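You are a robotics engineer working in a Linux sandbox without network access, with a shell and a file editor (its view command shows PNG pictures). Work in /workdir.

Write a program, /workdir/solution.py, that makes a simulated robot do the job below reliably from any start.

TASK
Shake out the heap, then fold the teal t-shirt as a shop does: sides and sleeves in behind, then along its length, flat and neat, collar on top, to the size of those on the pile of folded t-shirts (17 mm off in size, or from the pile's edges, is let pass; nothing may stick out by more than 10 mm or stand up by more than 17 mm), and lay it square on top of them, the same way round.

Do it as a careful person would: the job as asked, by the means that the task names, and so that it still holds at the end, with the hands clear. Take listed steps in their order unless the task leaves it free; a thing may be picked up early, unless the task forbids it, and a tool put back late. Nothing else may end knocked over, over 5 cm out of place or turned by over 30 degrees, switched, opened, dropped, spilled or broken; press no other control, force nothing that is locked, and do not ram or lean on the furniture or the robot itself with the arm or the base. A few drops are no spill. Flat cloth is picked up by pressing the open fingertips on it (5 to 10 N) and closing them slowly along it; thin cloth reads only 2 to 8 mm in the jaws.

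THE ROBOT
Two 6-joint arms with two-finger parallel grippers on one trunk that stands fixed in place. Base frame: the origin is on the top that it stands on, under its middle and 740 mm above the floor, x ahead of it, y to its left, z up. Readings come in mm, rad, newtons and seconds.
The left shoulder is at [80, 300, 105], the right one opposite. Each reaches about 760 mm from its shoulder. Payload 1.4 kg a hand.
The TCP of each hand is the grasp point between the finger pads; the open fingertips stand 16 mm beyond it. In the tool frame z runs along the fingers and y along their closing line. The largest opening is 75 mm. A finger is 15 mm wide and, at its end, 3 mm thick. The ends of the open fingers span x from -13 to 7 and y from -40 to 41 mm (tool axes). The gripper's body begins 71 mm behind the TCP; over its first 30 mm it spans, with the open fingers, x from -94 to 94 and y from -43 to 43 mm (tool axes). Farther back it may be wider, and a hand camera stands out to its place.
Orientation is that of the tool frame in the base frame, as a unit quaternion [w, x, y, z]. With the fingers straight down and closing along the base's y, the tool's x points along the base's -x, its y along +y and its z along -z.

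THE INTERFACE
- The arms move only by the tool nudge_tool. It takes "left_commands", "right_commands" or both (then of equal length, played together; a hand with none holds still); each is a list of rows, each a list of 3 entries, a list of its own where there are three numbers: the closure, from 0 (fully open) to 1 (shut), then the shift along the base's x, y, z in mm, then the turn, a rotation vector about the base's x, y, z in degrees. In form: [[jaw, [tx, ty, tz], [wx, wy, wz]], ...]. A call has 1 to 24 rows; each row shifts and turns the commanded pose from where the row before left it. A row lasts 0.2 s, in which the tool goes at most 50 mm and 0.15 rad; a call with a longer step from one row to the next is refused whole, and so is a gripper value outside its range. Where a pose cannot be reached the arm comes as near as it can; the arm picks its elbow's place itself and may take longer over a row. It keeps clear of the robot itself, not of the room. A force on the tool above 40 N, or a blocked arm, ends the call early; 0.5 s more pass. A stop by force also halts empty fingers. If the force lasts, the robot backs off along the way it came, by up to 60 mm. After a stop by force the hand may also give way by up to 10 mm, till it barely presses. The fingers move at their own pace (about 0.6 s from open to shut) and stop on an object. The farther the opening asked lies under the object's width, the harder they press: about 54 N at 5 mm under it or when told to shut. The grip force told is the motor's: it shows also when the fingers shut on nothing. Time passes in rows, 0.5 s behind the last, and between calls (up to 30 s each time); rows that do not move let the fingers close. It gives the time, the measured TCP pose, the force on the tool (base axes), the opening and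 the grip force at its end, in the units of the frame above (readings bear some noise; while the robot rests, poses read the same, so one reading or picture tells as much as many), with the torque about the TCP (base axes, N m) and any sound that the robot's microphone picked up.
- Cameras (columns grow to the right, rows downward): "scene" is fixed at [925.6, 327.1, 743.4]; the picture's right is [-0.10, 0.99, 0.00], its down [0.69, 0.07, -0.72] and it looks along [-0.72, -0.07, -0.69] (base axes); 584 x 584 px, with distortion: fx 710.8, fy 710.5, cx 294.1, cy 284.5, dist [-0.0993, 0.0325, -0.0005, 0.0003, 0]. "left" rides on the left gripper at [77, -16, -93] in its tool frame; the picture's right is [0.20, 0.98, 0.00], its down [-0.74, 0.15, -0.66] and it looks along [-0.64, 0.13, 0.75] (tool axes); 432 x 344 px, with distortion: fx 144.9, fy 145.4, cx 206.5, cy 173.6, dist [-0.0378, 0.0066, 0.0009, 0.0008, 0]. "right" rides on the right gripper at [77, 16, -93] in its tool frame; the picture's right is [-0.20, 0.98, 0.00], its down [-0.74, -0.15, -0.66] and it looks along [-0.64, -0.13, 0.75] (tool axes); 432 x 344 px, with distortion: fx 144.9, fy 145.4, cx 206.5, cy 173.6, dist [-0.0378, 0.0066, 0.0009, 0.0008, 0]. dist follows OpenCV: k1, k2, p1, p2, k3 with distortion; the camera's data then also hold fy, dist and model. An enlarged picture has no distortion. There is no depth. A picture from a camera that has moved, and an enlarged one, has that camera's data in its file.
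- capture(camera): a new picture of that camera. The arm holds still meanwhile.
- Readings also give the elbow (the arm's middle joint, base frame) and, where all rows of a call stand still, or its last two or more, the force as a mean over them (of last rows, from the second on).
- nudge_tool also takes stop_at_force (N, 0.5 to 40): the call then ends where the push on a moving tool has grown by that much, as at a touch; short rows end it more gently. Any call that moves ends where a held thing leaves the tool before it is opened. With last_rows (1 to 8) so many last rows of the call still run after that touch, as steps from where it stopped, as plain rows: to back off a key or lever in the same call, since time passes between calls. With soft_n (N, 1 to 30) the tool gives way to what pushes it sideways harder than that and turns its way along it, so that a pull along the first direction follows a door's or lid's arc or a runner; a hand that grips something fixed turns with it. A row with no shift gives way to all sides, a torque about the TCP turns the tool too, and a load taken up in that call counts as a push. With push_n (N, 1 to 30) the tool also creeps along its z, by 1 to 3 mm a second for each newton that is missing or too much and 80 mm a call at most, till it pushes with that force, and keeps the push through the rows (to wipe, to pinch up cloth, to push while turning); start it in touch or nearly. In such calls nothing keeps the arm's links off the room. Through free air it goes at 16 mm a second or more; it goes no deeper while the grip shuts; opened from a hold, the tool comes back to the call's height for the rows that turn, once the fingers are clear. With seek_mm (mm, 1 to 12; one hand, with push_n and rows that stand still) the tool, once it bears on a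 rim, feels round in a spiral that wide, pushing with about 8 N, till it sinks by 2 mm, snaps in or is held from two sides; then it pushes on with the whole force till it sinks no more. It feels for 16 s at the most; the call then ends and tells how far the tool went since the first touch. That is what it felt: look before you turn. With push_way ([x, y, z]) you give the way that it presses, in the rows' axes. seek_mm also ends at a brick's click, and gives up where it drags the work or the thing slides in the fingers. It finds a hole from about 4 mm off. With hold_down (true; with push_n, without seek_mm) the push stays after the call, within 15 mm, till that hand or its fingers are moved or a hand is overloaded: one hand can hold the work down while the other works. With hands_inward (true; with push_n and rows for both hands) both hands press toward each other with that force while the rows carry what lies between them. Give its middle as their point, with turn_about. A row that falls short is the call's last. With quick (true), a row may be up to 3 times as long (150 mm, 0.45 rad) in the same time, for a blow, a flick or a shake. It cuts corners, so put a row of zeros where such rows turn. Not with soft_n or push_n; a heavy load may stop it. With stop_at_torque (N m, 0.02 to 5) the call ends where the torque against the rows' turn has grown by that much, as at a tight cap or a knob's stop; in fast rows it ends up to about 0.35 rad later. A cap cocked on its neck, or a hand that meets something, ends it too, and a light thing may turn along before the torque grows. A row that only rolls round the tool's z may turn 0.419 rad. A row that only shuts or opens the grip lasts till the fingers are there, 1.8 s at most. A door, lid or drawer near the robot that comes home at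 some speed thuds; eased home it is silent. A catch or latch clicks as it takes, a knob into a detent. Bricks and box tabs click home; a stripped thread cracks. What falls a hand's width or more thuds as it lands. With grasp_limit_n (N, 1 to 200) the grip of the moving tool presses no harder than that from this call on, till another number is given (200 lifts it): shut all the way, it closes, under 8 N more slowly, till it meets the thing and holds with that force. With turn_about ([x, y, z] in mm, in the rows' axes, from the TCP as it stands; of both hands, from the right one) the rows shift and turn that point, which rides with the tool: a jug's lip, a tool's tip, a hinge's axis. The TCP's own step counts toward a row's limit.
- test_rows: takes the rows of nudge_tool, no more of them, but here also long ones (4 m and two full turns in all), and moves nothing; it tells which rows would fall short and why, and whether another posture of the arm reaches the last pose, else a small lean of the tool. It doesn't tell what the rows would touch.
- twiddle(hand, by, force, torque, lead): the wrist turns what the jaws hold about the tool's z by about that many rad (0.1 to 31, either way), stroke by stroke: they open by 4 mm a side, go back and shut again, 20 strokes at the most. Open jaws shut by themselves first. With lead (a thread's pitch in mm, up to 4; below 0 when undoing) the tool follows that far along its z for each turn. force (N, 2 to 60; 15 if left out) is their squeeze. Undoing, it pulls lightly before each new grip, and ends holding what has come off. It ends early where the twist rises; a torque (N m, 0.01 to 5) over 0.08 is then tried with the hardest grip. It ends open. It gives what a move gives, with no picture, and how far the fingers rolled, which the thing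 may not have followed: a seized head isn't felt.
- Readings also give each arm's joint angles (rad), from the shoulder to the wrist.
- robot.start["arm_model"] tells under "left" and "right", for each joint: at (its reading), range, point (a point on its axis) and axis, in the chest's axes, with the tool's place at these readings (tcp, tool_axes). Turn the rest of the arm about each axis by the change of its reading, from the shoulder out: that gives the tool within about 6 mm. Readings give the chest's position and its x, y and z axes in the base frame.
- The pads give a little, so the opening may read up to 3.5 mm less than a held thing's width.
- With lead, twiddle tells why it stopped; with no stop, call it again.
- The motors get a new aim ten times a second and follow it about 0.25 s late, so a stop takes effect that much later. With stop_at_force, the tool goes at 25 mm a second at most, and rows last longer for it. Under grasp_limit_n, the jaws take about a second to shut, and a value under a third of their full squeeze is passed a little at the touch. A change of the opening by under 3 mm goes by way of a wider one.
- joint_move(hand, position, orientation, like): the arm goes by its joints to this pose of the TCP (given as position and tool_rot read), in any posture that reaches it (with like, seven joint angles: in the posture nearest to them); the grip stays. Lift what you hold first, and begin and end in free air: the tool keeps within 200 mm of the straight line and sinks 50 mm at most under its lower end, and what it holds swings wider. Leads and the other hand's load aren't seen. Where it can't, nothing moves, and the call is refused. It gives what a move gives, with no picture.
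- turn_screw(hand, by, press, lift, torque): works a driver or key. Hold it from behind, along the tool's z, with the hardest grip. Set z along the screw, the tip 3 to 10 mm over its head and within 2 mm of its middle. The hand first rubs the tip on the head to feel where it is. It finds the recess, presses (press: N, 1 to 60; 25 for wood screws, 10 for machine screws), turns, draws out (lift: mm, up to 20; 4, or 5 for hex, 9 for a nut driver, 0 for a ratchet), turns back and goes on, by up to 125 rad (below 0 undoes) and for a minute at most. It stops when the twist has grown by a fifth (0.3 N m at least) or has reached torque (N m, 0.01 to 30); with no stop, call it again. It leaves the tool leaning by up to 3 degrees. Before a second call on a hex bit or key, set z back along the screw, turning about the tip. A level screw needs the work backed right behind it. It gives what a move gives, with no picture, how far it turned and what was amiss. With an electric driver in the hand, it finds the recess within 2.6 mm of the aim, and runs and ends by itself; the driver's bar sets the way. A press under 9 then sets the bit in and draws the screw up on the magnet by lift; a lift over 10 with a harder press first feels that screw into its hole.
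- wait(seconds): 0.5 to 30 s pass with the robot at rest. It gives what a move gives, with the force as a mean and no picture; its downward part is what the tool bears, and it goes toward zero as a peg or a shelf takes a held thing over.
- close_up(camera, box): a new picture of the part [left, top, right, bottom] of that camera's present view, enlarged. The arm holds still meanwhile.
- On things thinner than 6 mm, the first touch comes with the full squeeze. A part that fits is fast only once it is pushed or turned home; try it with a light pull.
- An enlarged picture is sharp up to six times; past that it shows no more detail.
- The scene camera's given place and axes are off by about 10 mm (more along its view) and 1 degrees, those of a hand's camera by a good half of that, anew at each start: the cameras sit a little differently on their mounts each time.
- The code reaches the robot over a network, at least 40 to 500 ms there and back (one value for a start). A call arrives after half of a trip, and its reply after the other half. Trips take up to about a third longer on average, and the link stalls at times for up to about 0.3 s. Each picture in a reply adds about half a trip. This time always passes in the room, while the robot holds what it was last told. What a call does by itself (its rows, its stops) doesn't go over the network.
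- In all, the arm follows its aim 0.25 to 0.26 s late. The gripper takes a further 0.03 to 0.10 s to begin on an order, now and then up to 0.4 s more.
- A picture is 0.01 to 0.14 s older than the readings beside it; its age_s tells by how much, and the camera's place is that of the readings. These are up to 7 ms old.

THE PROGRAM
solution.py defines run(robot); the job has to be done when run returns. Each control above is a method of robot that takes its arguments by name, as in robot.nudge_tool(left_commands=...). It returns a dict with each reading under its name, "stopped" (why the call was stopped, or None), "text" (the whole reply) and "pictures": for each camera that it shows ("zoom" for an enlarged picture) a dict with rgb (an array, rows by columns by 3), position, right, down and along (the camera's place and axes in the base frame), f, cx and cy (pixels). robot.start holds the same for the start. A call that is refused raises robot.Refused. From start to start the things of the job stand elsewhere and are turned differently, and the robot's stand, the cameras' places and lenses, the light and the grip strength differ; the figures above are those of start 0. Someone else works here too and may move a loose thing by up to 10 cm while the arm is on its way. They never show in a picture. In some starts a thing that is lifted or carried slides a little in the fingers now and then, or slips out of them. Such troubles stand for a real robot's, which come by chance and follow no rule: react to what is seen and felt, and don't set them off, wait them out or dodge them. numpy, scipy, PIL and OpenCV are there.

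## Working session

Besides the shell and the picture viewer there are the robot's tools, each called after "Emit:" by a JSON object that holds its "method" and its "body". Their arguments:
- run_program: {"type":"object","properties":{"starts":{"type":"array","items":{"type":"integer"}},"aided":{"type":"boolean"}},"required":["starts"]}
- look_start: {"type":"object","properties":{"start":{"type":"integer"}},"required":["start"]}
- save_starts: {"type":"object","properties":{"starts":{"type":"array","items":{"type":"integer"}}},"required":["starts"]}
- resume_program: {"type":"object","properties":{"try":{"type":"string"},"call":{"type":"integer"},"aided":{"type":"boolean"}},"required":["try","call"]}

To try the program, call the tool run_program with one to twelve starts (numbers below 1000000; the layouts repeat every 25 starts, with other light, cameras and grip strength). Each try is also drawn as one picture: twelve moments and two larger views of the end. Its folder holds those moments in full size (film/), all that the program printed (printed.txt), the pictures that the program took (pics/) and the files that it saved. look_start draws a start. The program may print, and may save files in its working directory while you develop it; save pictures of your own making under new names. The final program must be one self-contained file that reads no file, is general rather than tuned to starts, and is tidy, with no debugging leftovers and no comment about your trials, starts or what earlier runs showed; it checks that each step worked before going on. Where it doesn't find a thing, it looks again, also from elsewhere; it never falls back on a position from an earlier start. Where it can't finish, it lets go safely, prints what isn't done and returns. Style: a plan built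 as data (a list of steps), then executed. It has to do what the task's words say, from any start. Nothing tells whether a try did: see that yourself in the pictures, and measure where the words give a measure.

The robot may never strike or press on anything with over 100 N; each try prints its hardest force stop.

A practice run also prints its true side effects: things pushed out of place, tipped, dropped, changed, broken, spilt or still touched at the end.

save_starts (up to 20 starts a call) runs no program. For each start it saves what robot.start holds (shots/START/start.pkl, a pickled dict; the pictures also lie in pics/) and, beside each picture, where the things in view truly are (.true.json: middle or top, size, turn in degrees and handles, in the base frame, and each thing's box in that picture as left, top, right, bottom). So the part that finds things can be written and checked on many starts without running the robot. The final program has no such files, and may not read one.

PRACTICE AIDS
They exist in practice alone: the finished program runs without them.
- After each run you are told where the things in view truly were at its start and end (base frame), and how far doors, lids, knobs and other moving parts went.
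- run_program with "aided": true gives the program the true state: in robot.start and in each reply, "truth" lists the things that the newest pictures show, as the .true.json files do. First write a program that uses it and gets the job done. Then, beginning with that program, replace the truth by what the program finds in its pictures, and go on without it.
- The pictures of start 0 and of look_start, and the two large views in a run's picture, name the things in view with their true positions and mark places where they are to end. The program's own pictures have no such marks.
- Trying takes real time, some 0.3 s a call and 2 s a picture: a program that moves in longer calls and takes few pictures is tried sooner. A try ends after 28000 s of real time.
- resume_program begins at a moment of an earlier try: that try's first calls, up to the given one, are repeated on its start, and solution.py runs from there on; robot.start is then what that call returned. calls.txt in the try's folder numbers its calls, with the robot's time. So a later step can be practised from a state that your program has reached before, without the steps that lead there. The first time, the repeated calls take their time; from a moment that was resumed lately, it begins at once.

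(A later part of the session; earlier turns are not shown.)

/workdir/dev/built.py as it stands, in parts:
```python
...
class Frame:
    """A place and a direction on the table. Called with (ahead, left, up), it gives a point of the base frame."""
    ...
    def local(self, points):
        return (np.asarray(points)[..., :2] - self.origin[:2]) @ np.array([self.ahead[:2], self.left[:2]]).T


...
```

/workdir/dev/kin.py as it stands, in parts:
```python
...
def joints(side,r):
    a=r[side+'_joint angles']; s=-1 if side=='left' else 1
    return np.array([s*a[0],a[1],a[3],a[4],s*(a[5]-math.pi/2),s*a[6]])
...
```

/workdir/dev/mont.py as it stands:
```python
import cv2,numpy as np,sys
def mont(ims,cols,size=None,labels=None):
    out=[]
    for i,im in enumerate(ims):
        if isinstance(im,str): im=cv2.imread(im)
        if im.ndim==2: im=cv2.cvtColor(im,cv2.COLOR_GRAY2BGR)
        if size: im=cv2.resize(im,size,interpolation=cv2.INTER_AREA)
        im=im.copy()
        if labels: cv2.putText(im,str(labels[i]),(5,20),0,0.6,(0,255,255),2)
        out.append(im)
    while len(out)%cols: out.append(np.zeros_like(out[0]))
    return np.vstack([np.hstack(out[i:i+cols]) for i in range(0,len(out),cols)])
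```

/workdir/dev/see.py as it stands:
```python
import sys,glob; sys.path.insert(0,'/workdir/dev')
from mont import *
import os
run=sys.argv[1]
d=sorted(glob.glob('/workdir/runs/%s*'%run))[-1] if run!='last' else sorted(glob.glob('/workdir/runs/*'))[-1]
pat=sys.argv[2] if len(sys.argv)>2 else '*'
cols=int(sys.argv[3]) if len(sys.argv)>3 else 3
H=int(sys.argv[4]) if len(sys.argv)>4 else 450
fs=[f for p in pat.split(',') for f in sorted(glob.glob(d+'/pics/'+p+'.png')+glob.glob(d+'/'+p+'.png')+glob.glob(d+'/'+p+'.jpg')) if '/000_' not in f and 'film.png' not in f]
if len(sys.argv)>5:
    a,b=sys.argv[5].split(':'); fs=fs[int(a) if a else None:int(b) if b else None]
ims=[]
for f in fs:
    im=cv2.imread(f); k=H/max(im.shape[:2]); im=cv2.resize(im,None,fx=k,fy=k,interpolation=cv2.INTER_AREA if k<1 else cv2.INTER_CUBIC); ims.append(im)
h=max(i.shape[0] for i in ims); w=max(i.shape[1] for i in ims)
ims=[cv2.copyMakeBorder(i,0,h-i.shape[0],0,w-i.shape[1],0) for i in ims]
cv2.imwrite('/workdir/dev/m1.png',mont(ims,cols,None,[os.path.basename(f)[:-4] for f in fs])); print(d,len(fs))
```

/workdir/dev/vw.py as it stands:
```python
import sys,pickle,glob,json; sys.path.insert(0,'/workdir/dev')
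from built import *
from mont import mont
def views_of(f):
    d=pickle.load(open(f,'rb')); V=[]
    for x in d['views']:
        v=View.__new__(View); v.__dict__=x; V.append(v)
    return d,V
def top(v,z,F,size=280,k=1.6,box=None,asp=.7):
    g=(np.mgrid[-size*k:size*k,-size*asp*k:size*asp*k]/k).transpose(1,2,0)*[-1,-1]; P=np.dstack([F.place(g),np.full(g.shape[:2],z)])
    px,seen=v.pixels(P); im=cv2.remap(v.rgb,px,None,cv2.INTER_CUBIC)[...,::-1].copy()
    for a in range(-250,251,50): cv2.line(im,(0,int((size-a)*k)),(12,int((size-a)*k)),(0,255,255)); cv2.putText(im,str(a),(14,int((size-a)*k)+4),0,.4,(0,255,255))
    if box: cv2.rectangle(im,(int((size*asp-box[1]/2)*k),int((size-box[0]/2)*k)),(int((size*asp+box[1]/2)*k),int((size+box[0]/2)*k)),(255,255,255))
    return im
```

View /workdir/dev/m1.png

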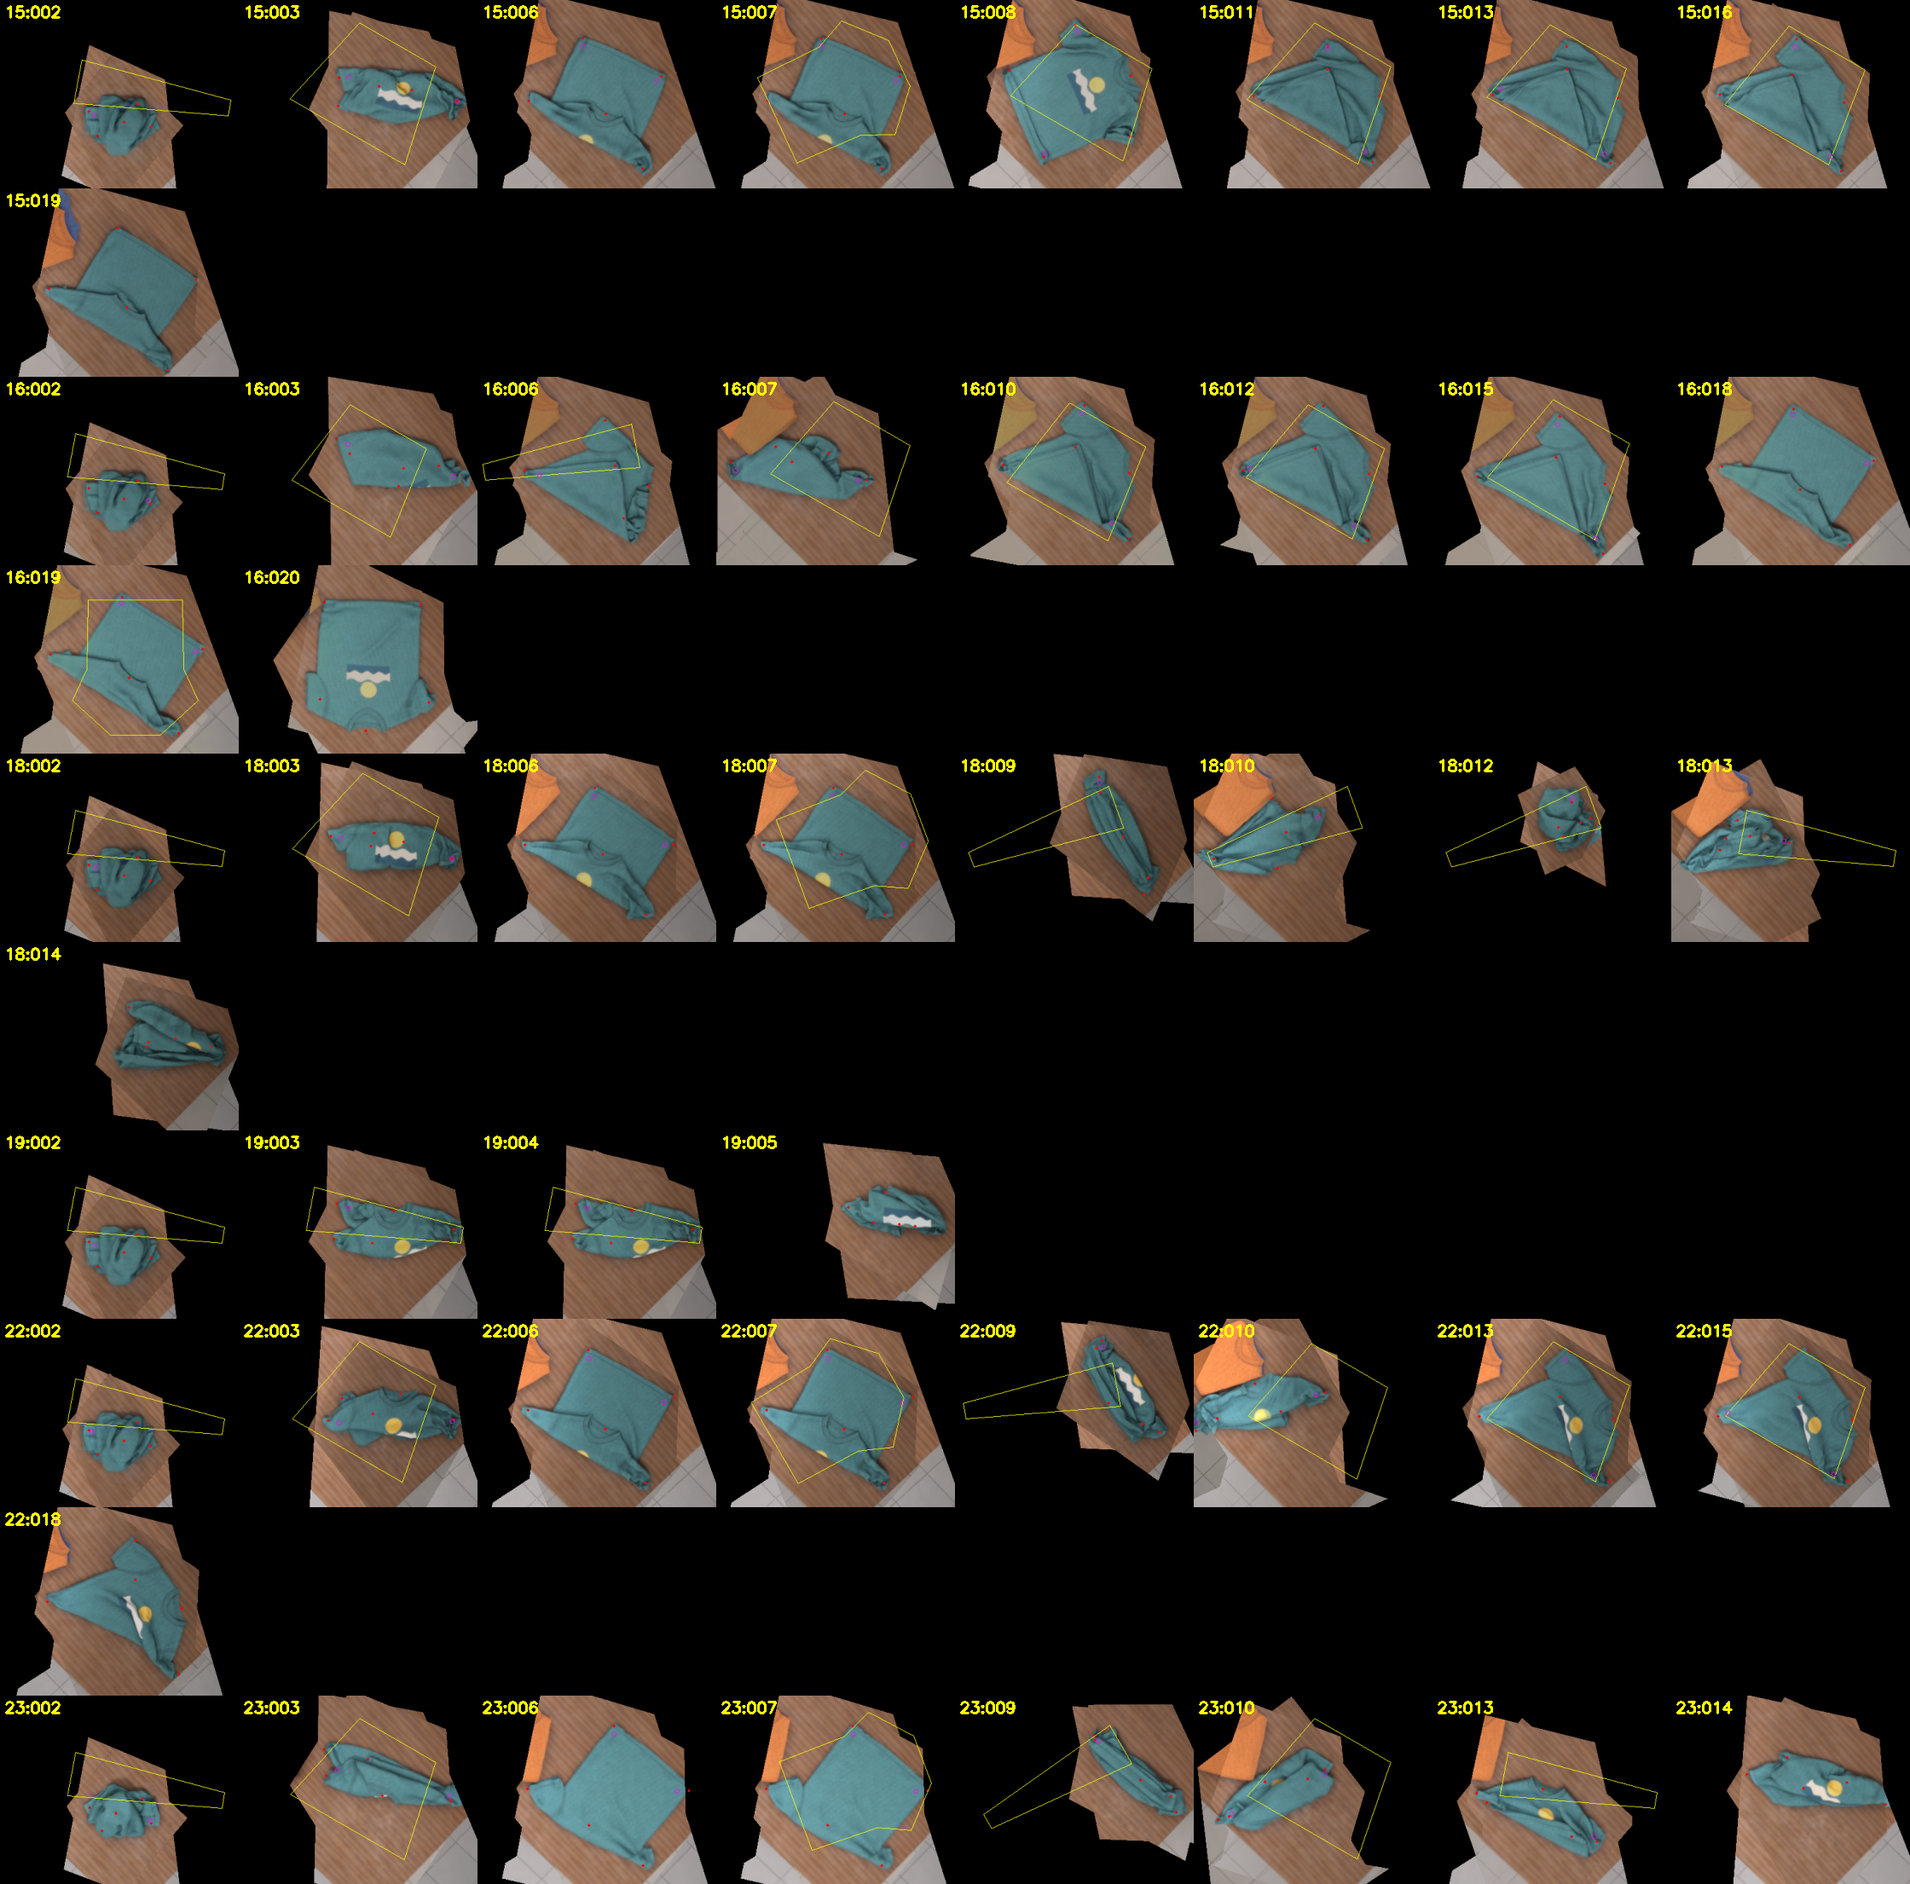

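```bash
cd /workdir/dev; sed -n '/OP fold_first/,$p' /workdir/runs/048_start9/log.txt | cut -c1-260 | grep -v overlook; python see.py 048_start9 'top015,gl016,top017,gl018,top019,top021' 3 760
```

```text
OP fold_first_side 38
  place 470,140 39 cost 475
  stance 573 ['l yaw -2 tilt 39 lean -0', 'r yaw 9 tilt 58 lean 0']
  pinch.travel t=365.8 r23 | l 608,129,179 e -15,41,47 F 0,0,0 op 38.1 | r 240,84,163 e 34,-16,31 F 0,0,0 op 38.0 gap 39  
  pinch.travel t=367.6 r2 | l 623,89,135 e 0,1,3 F 0,0,0 op 38.1 | r 205,100,131 e -2,1,0 F -1,0,1 op 38.0 gap 26  
  hang.pinch t=370.8 r7 | l 601,86,37 e 2,-1,3 F 0,-1,0 op 38.1 | r 228,99,32 e -4,-1,-2 F -1,0,1 op 38.0 gap 31  
  pinch.press t=373.7 r32 | l 597,88,2 e -2,0,-3 F 0,0,9 op 37.1 | r 227,106,14 e -4,6,8 F 2,-2,18 op 36.8 gap 30  
  pinch.shut t=376.1 r33 | l 598,90,3 e -1,3,-2 F -2,1,7 op 2.1 | r 227,106,14 e -4,6,8 F 2,-4,15 op 1.9 gap 30  
  pinch.shut t=377.3 r13 | l 598,90,3 e -1,3,-2 F -3,1,6 op 2.1 | r 227,106,14 e -4,6,8 F 3,-3,15 op 1.9 gap 30  
  carry.carry t=383.3 r82 | l 262,229,348 e -1,3,-1 F 0,-1,1 op 2.1 | r 370,-139,350 e -26,27,-5 F -1,1,-3 op 1.9 gap 285  
  carry.carry t=386.3 r35 | l 159,132,354 e 1,3,-1 F 2,-1,2 op 2.1 | r 392,-165,352 e -4,1,-3 F -2,2,-2 op 1.9 gap 332  
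     gl016 [[[364,-144,105],[407,-179,300],[224,89,223],[151,56,49]],[153,147,288]] 0.19 364.0
  carry.carry t=392.9 r94 | l 348,285,9 e -1,-4,1 F -1,-1,-1 op 2.1 | r 589,-5,20 e -1,3,12 F 0,0,1 op 1.9 gap 308  
  release.grip t=398.8 r53 | l 359,286,16 e 9,-3,7 F 0,-2,2 op 37.7 | r 595,-3,21 e 5,6,13 F -1,-1,0 op 37.0 gap 305  
  fold_first_side.release t=400.4 r17 | l 353,289,90 e 4,1,2 F 0,-1,-1 op 37.8 | r 585,-9,76 e -5,0,-12 F -1,1,0 op 37.0 gap 306  
SEEN k017 area 102824 mid 371,70 sun 349,162 ('[[[375,-143,4],[574,-66,2],[339,151,1],[166,48,8]],[300,247,2]]', 0.7, 46.0)
OP fold_second_side 45
  half 536,-68 130 1,0,2,1,-1,-3,-6,-3,1,1,8,6,1,-7,-15,6,3,-12,-1,-9 sun 297,-7
  stance 9 ['l yaw -50 tilt 4 lean -0', 'r yaw -50 tilt 35 lean 0']
  pinch.travel t=418.6 r17 | l 215,176,159 e 17,-16,27 F 0,1,0 op 38.0 | r 458,-121,172 e -11,6,40 F -2,-1,-2 op 37.9 gap 136  
  pinch.travel t=420.3 r2 | l 198,192,134 e -1,1,2 F 0,1,0 op 38.0 | r 470,-124,131 e 1,3,-1 F -3,-2,-2 op 37.9 gap 149  
  fold_second_side.pinch t=423.4 r5 | l 213,176,35 e -1,3,1 F 1,1,0 op 38.0 | r 450,-110,36 e -2,-3,2 F 0,0,1 op 37.9 gap 118  
  pinch.press t=426.2 r16 | l 214,172,2 e 0,0,2 F 0,0,11 op 37.1 | r 454,-104,2 e 1,4,-2 F 2,2,10 op 36.9 gap 112  
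  pinch.shut t=428.1 r18 | l 217,174,2 e 3,1,2 F 1,2,11 op 3.0 | r 457,-102,3 e 4,5,-1 F 1,1,8 op 3.7 gap 112  
  pinch.shut t=429.3 r10 | l 217,174,2 e 3,1,2 F 1,1,12 op 3.0 | r 457,-102,3 e 4,5,-1 F 1,0,8 op 3.7 gap 112  
  carry.carry t=432.8 r37 | l 323,274,158 e -1,-1,-2 F -3,0,-2 op 3.0 | r 571,-17,154 e -1,-1,-6 F 3,1,0 op 1.9 gap 138  
     gl018 [[[560,-31,95],[583,-60,29],[339,151,1],[320,190,46]],[327,278,65]] 0.22 174.0
  carry.carry t=437.6 r56 | l 213,179,8 e 4,1,0 F 1,0,3 op 3.0 | r 459,-109,6 e 1,4,-2 F 2,3,1 op 1.8 gap 120  
  release.grip t=438.8 r14 | l 211,178,6 e 1,0,-2 F 0,0,1 op 38.0 | r 461,-111,7 e 4,2,-1 F 1,3,2 op 36.8 gap 122  
  fold_second_side.release t=440.4 r15 | l 219,173,89 e 9,-5,1 F -2,0,-1 op 38.0 | r 462,-111,88 e 4,2,0 F 0,0,0 op 36.8 gap 113  
SEEN k019 area 80704 mid 396,89 sun 349,162 ('[[[490,-93,7],[568,-73,2],[338,151,1],[310,165,1]],[283,250,2]]', 0.55, 39.0)
OP fold_onto_pile 48
  strip 394,91 129 446 194 sun 84,-10
  stance 96 ['l yaw 40 tilt -18 lean -0', 'r yaw 39 tilt 39 lean -0']
  pinch.travel t=465.2 r15 | l 443,128,165 e -4,-24,33 F -3,1,-2 op 75.0 | r 291,32,196 e -33,-18,63 F 0,0,1 op 75.1 gap 46  
  pinch.travel t=466.5 r2 | l 455,146,133 e 8,-6,0 F -3,1,-3 op 75.0 | r 308,42,126 e -16,-8,-7 F 1,0,-1 op 75.1 gap 38  
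  fold_onto_pile.pinch t=469.7 r5 | l 428,137,37 e -1,1,2 F -4,2,-2 op 75.0 | r 340,63,34 e -3,-3,0 F -2,-1,0 op 75.1 gap 31  
  pinch.press t=472.1 r11 | l 431,135,3 e 3,0,0 F 2,-2,13 op 74.7 | r 340,64,8 e -3,-1,2 F 3,2,16 op 75.1 gap 31  
  pinch.shut t=475.4 r27 | l 422,141,2 e -6,6,-1 F -3,1,9 op 6.8 | r 338,67,8 e -5,1,2 F 2,0,16 op 0.0 gap 30  
  pinch.shut t=476.6 r9 | l 422,141,2 e -6,6,-1 F -3,1,8 op 6.8 | r 338,67,8 e -5,1,2 F 1,0,16 op 0.0 gap 30  
  fold_onto_pile.pinch t=478.2 r13 | r 347,63,33 e 4,-3,-2 F 0,-1,-2 op 74.8  
  pinch.press t=480.5 r17 | r 341,64,10 e -2,-2,4 F 4,3,22 op 74.8  
  pinch.shut t=483.9 r30 | r 342,65,9 e -1,-1,4 F 5,2,20 op 0.1  
  pinch.shut t=485.0 r8 | r 342,65,9 e -1,-1,4 F 5,1,21 op 0.1  
  fold_onto_pile.pinch t=486.8 r13 | r 344,66,33 e 1,0,-2 F 0,0,-1 op 74.3  
TROUBLE the fingers caught too little cloth
     gl020 [[[492,-80,7],[576,-26,2],[346,148,1],[311,165,1]],[302,249,2]] 0.52 41.0
  release.grip t=490.7 r31 | r 342,64,32 e -1,-2,-3 F 1,0,-1 op 74.3  
  put_down.release t=492.5 r14 | r 346,67,116 e 3,1,1 F 0,-2,-1 op 74.3  
  put_down.travel t=498.4 r50 | r 396,-358,381 e 47,48,-29 F 1,0,-1 op 74.3  
  put_down.travel t=500.2 r15 | r 347,-405,416 e -2,1,6 F 0,0,-1 op 74.3  
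  put_down.carry t=501.4 r9 | l 422,137,4 e -7,2,1 F -2,1,5 op 6.8  
  release.grip t=502.8 r9 | l 426,132,5 e -2,-4,2 F 0,1,4 op 37.5  
  put_down.release t=504.4 r9 | l 424,137,79 e -4,2,-4 F 1,0,0 op 37.5  
SEEN k021 area 78304 mid 395,97 sun 352,151 ('[[[492,-80,7],[577,-27,2],[345,148,1],[311,165,1]],[299,250,2]]', 0.53, 40.0)
STATE 7 min 53 depths 1,-19,93,79 hem 100 len 384 diam 425 misfit 1,-8,-4,-3,-12,-10,-9,-9,-11,-4,-17,-17,-2,-3,-36,-70,-89,-87,-85,-85,-20,-35,-48,-55
/workdir/runs/048_start9 6
```

View /workdir/dev/m1.png

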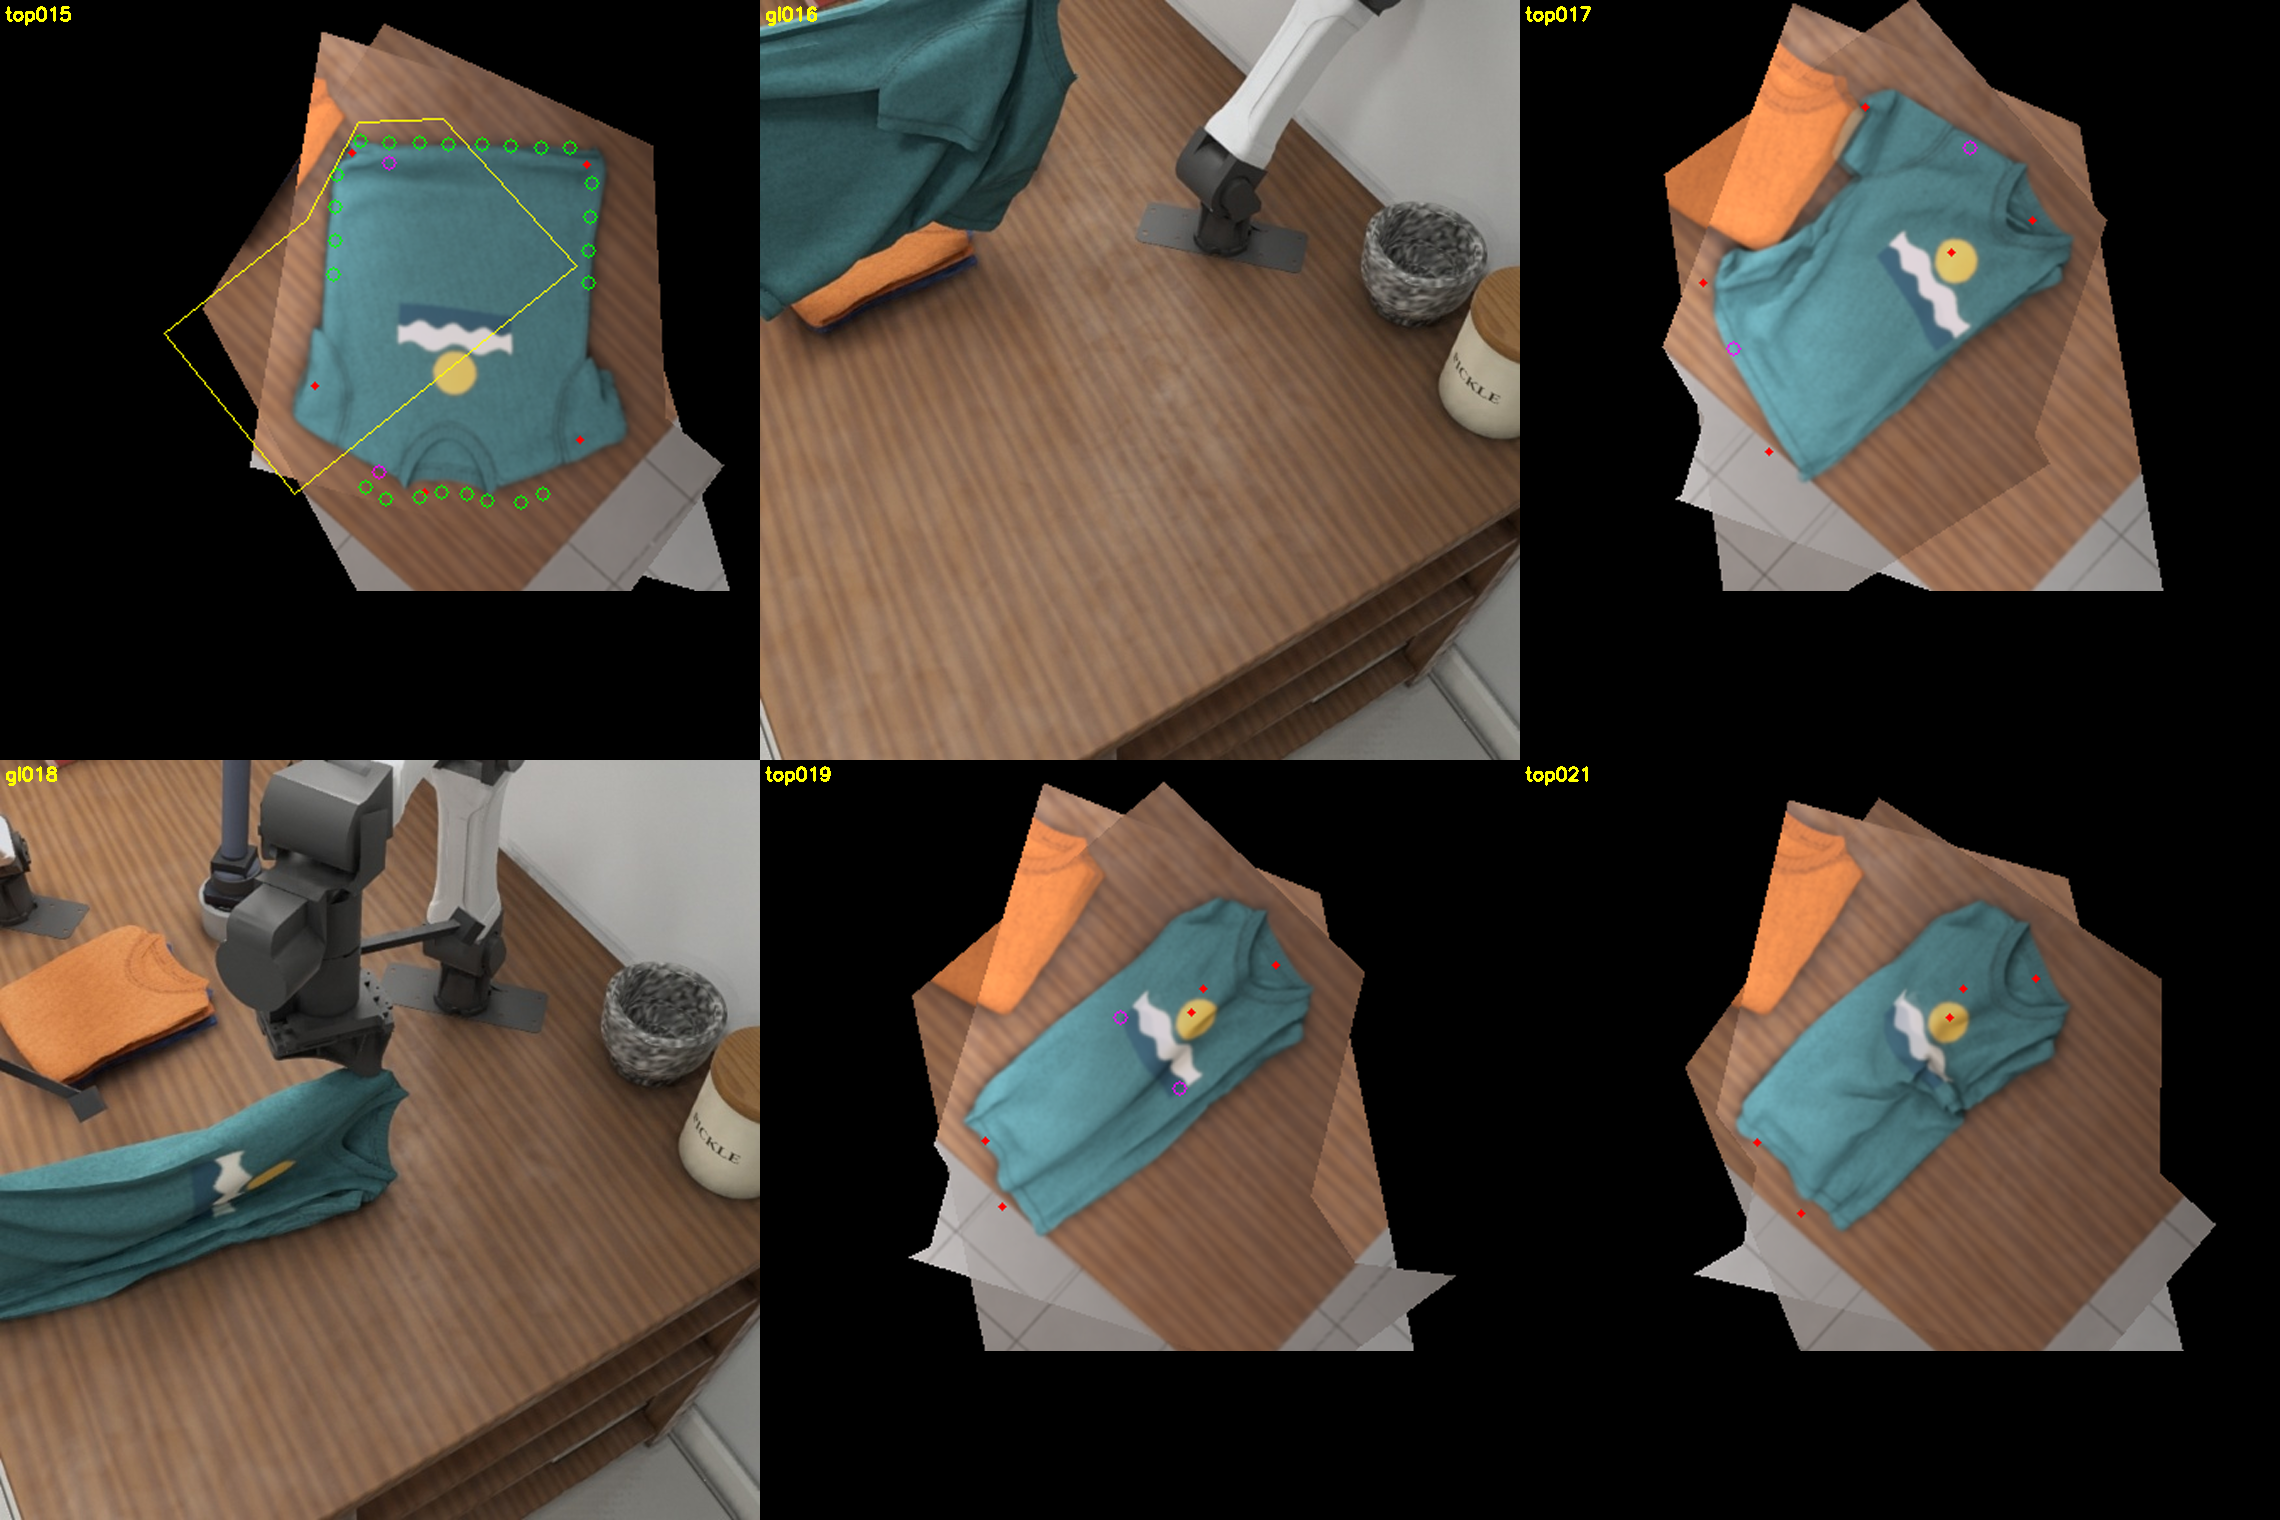

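```bash
cd /workdir/runs; grep -H 'leant' 048_start*/log.txt | cut -c1-175,176-600 | sed 's/out of reach.*rad)//' ; grep -h -A1 calibration 048_start*/log.txt | grep calibration | cut -c1-200; grep -h ' pile ' 048_start*/log.txt | cut -c25-; sed -n '/^OP rope/,$p' 048_start19/log.txt | cut -c1-200 | sed -n '12,60p'
```

```text
048_start13/log.txt:  put_down.carry t=283.3 r153 | l 502,295,185 e -10,-4,135 F -1,-1,0 op 5.2 | r 276,185,173 e 2,-3,-2 F 1,1,-2 op 3.9 gap 32  ['the left forearm leant on something, up to 6 N']
048_start14/log.txt:  put_down.carry t=205.5 r116 | l 431,357,103 e -6,-4,53 F 0,1,-1 op 4.9 | r 227,205,103 e 0,-2,53 F 0,0,0 op 4.4 gap 32  ['the left forearm leant on something, up to 8 N']
048_start18/log.txt:  put_down.carry t=159.2 r53 | l 474,360,43 e -4,2,-7 F -1,-1,1 op 3.6 | r 235,223,37 e -6,-7,-13 F 0,2,0 op 2.0 gap 30  ['the right forearm leant on something, up to 10 N']
048_start18/log.txt:  carry.carry t=237.5 r31 | r 290,220,467 e -88,261,300 F -1,-4,-3 op 3.7  ['right hand ', 'the right wrist leant on something, up to 9 N']
048_start2/log.txt:  carry.carry t=327.7 r32 | l 447,336,344 e -102,173,185 F -3,-1,-4 op 3.4 | r 220,230,360 e -79,175,201 F 1,-1,0 op 2.4 gap 34 stopped in row 13 (left hand): the arm was blocked (arm near the other arm); the commanded pose is now the measured one ['left hand ', 'the left forearm leant on something, up to 5 
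calibration 3414 1351 [ 1.  -0.4  0.   0.7  0.6 -0.8  0.6  0.2 -0.5  0.7 -0.4  0.4 -0.7 -0.3  0.   0.4 -1.   0.2 -0.3 -0.1  0.6  0.4 -0.6 -0.8] 1.2
calibration 3307 1279 [-1.   0.4 -0.2  0.7  0.5 -0.8  0.9 -0.5 -0.7  0.9 -0.4  0.1 -0.3  0.1  1.2  2.2  0.9 -1.4  1.2  0.7 -0.4 -0.5  1.3 -0.2] 1.1
calibration 3001 1147 [-0.7  0.2  0.1 -1.6 -0.8 -0.8 -1.1  0.4  0.4 -0.7  0.1  0.5  0.3  0.7 -0.8 -1.   0.6 -0.7  0.2  0.8  0.1  0.   0.9 -0.7] 1.5
calibration 3701 1562 [-0.5  0.  -0.6  0.6 -1.   0.1  1.2  0.6 -0.4  0.1 -0.1  0.3  0.4  0.7 -0.7  0.5  0.4 -0.9  0.   0.5  1.8 -0.1  0.1 -0.9] 1.9
calibration 3720 1561 [ 0.9 -0.7  0.   1.   0.4 -0.  -1.3  0.5  1.2 -0.1  0.5  0.6 -0.1  0.  -0.5  1.1 -0.4  2.2  2.2 -1.  -1.   0.5 -0.7 -0.8] 1.3
calibration 3333 1347 [ 1.3 -0.2  0.1  1.3 -0.3 -1.3  0.9  0.5 -0.2 -0.3  0.7  0.9  0.5  0.7 -0.1 -0.3  0.2  0.1 -1.9 -0.2  0.2 -0.9  0.3 -0.5] 2.5
calibration 3545 1391 [ 1.4  0.5  0.1  0.4  0.7  0.2  2.3  0.4  0.7  0.7 -0.3  0.5  0.7  0.9  0.3 -0.7  0.3 -0.8 -3.  -0.8 -1.  -0.3  1.  -0.3] 1.2
calibration 3381 1369 [ 0.9 -0.1  0.1 -0.4  1.4  1.1  1.7 -1.1 -1.2  0.1  0.2  1.5 -0.7  0.3  1.   0.1 -0.4  0.6  0.3 -0.2  0.7  0.8  0.7  0.4] 1.2
calibration 3510 1398 [-1.   0.2 -0.1  0.4 -0.6 -1.3 -0.8  0.2 -0.8  0.9  0.3  0.2 -1.4  0.3  0.7  2.1 -0.6  2.2  0.9  0.9  0.8  0.4 -0.1 -0. ] 1.3
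calibration 3040 1090 [ 2.  -0.1  0.6  1.3  0.7  2.   0.4 -0.5  0.5 -0.  -0.5  0.2  1.3  0.3 -0.9 -0.3 -0.1  0.7 -0.5  0.  -0.3  0.1 -0.  -0.6] 1.0
calibration 3385 1375 [ 2.   0.7 -0.   0.7  1.6  0.1 -0.6 -1.7  1.7  0.3  0.6  1.3  0.2  0.7 -0.6  0.5 -0.3 -1.6  0.1  1.   0.5  0.4  0.6 -0.9] 1.6
calibration 3286 1328 [ 3.3  0.5  0.4  2.  -0.1 -0.4 -0.2  0.4  0.5 -0.5  0.5  0.3  1.6  0.7 -0.4 -1.3 -1.6 -0.2  0.5  0.4  1.7  0.1  0.8 -0.8] 1.2
 pile 262,-154,0 131 213 171 40
 pile 241,-126,0 163 214 173 28
 pile 267,-168,0 151 215 171 32
 pile 220,-112,0 113 215 175 28
 pile 217,-105,0 130 217 171 36
 pile 227,-107,0 138 216 173 40
 pile 263,-186,0 148 216 174 36
 pile 264,-159,0 114 216 173 24
 pile 235,-134,0 122 214 173 36
 pile 252,-109,0 169 215 172 36
 pile 269,-171,0 148 214 173 36
 pile 207,-81,0 149 214 171 40
  carry.carry t=73.4 r65 | l 432,452,15 e 2,2,0 F -4,0,0 op 2.5  
  release.grip t=74.6 r14 | l 436,453,15 e 6,3,0 F -2,-1,1 op 37.3  
  string_out.release t=76.0 r12 | l 429,449,95 e -1,-1,0 F 2,0,2 op 37.5  
  overlook.travel t=81.6 r11 | l 397,323,346 e 4,1,-10 F 0,-1,-2 op 0.1 | r 315,-136,407 e 31,-47,-3 F 0,-1,0 op 0.0 gap 329  
  overlook.travel t=83.4 r2 | l 368,307,417 e 1,0,8 F 0,-2,-2 op 0.1 | r 276,-88,407 e -7,1,-2 F 0,-2,-1 op 0.0 gap 302  
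  overlook.travel t=88.0 r5 | l 342,417,406 e -2,-2,-3 F -1,-1,-1 op 0.1 | r 271,-69,411 e 6,2,2 F 0,-2,0 op 0.0 gap 330  
  overlook.travel t=92.6 r6 | l 365,340,409 e 0,2,0 F -1,1,-1 op 0.1 | r 284,-90,412 e 0,0,3 F 2,2,2 op 0.0 gap 332  
SEEN k003 area 52892 mid 414,253 sun 471,279 ('[[[332,73,3],[459,185,30],[415,444,15],[444,62,14]],[357,252,12]]', 0.38, 40.0)
STATE 1 min 7 depths -4,42,26,-2 hem 169 len 129 diam 409 misfit -2,-17,-49,-83,-109,-111,-114,-119,-29,-52,-86,-103,-18,-6,1,-15,-30,-25,-18,-18,-18,-23,-29,-42
OP rope
  place 430,450 80 cost 0
  stance 56 ['l yaw -39 tilt 35 lean -0']
  pinch.travel t=101.2 r11 | l 364,133,168 e 18,25,36 F 0,1,1 op 37.9 | r 360,-358,406 e 12,47,-3 F 0,1,0 op 38.1 gap 402  
  pinch.travel t=102.8 r2 | l 347,108,132 e 1,0,0 F 1,0,0 op 37.9 | r 347,-403,407 e -1,3,-3 F 1,0,1 op 38.1 gap 366  
  string_out.pinch t=104.8 r4 | l 342,109,30 e -4,1,-4 F -1,-1,2 op 37.9  
  pinch.press t=107.0 r11 | l 346,108,4 e 0,0,0 F -2,1,11 op 37.9  
  pinch.shut t=108.8 r16 | l 351,109,5 e 5,1,1 F -1,1,8 op 3.6  
  pinch.shut t=109.7 r10 | l 351,109,5 e 5,1,1 F -1,0,8 op 3.6  
  carry.carry t=115.4 r66 | l 389,144,544 e 4,-5,-14 F -1,2,-2 op 2.9  
  carry.carry t=116.4 r9 | l 389,151,581 e 1,-3,-9 F 0,0,1 op 2.9  
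  carry.carry t=122.0 r53 | l 419,382,94 e 1,-1,1 F 2,-1,-1 op 2.6  
  carry.carry t=123.8 r19 | l 430,451,20 e 0,1,5 F 0,0,1 op 2.6  
  release.grip t=125.0 r13 | l 434,451,16 e 4,1,0 F 0,0,1 op 37.3  
  string_out.release t=126.4 r14 | l 435,450,92 e 5,0,-4 F 0,1,0 op 37.3  
  overlook.travel t=132.0 r49 | l 391,352,254 e 1,2,-12 F 0,0,-2 op 1.2 | r 347,-187,410 e -1,0,-3 F 1,0,1 op 0.1 gap 419  
  overlook.travel t=134.8 r25 | l 364,306,406 e -3,-1,-3 F 0,-2,-2 op 1.2 | r 280,-87,411 e -3,2,1 F 0,0,1 op 0.1 gap 298  
  overlook.travel t=139.2 r32 | l 343,417,410 e 0,-2,1 F 0,-2,-3 op 1.2 | r 266,-73,411 e 0,-1,1 F 1,0,1 op 0.1 gap 331  
  overlook.travel t=143.8 r33 | l 266,70,407 e 1,-2,-2 F 0,0,-2 op 1.2 | r 346,-419,410 e 3,0,1 F 0,0,-2 op 0.1 gap 328  
  overlook.travel t=148.5 r27 | l 333,160,407 e 0,0,-2 F -1,-2,-4 op 1.2 | r 331,-157,406 e -3,3,-3 F 0,-1,-2 op 0.1 gap 216  
TROUBLE the shirt is not in sight
     gl004 [[[338,163,380],[358,113,152],[285,193,1],[265,74,53]],[351,117,2]] 0.13 418.0
  put_down.travel t=155.8 r41 | r 346,-409,412 e -2,-3,2 F 0,1,0 op 0.1  
  put_down.carry t=159.0 r28 | l 330,160,48 e -4,0,-2 F -1,0,2 op 1.2  
  release.grip t=160.1 r15 | l 337,159,49 e 3,-1,-1 F -1,0,0 op 37.3  
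  put_down.release t=161.5 r12 | l 340,160,132 e 6,0,2 F 0,-1,0 op 37.3  
  overlook.travel t=165.1 r29 | l 363,334,411 e -2,-2,2 F 0,-1,-1 op 1.1 | r 283,-89,402 e -1,2,-7 F 1,0,-1 op 0.1 gap 326  
  overlook.travel t=169.6 r27 | l 342,418,406 e -2,-1,-3 F 1,0,1 op 1.2 | r 267,-72,416 e 1,-1,7 F 1,-2,0 op 0.1 gap 332  
  overlook.travel t=174.4 r53 | l 263,70,409 e -3,-1,-1 F 1,1,0 op 1.2 | r 343,-419,405 e 0,0,-4 F 0,1,0 op 0.1 gap 327  
  overlook.travel t=179.1 r61 | l 334,161,407 e 0,1,-2 F 0,-2,0 op 1.2 | r 331,-157,409 e -2,3,0 F 0,0,1 op 0.1 gap 218  
TROUBLE again the shirt is not in sight
  put_down.travel t=185.8 r62 | r 348,-408,411 e -1,-2,2 F 0,1,-2 op 0.1  
  put_down.carry t=189.2 r49 | l 328,160,48 e -6,0,-2 F 0,0,1 op 1.2  
  release.grip t=190.4 r26 | l 336,159,49 e 2,-1,-1 F 0,1,1 op 37.3  
  put_down.release t=191.8 r25 | l 341,159,134 e 7,-1,4 F 1,-1,0 op 37.3  
  overlook.travel t=195.4 r63 | l 364,336,409 e -1,-1,-1 F 0,0,-1 op 1.7 | r 282,-89,404 e -3,2,-5 F 0,-1,1 op 0.1 gap 328  
  overlook.travel t=199.9 r55 | l 341,415,411 e -2,-4,1 F 1,1,-2 op 1.7 | r 268,-72,411 e 3,-1,2 F 1,0,0 op 0.1 gap 331  
  overlook.travel t=204.4 r64 | l 264,71,409 e -2,0,0 F 0,0,2 op 1.7 | r 343,-418,414 e -1,1,5 F 0,0,-3 op 0.1 gap 328  
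  overlook.travel t=209.2 r63 | l 336,160,406 e 2,0,-3 F 0,-1,0 op 1.7 | r 334,-156,404 e 0,4,-6 F -1,0,0 op 0.1 gap 215  
TROUBLE again the shirt is not in sight
```

```bash
cd /workdir/dev; python - <<'E'
from vw import *
ims=[]
for s,k in((9,17),(9,19),(5,15),(15,8)):
    d,V=views_of(f'/workdir/data/048/{s}/k{k:03d}_cloth.pkl'); F=Frame((400,130),180)
    for v in V[:2]:
        im=top(v,4,F,310,1.0,None,1.1)
        for p in d['truth']['own_corners']+[d['truth']['neck']]:
            a,b=F.local(np.array(p)); cv2.circle(im,(int(341-b),int(310-a)),3,(0,0,255),-1)
        ims.append(im); print(s,k,v.hand,v.position.round(),v.joints.round(2))
cv2.imwrite('m1.png',mont(ims,4,(560,510)))
E
```

```text
9 17 left [279. 150. 524.] [-0.18 -0.24  1.1   1.37  0.21 -1.92]
9 17 right [ 246. -105.  522.] [ 0.33 -0.26  1.12  1.49 -0.14  1.93]
9 19 left [292. 169. 521.] [-0.1  -0.25  1.12  1.36  0.2  -1.92]
9 19 right [ 243. -101.  519.] [ 0.35 -0.26  1.13  1.5  -0.13  1.96]
5 15 left [324. 229. 520.] [ 0.14 -0.25  1.12  1.42  0.13 -1.95]
5 15 right [206. -76. 528.] [ 0.53 -0.24  1.11  1.43 -0.19  2.  ]
15 8 left [306. 199. 524.] [ 0.1  -0.25  1.13  1.42  0.22 -1.94]
15 8 right [225. -87. 523.] [ 0.44 -0.25  1.12  1.42 -0.21  1.97]
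```

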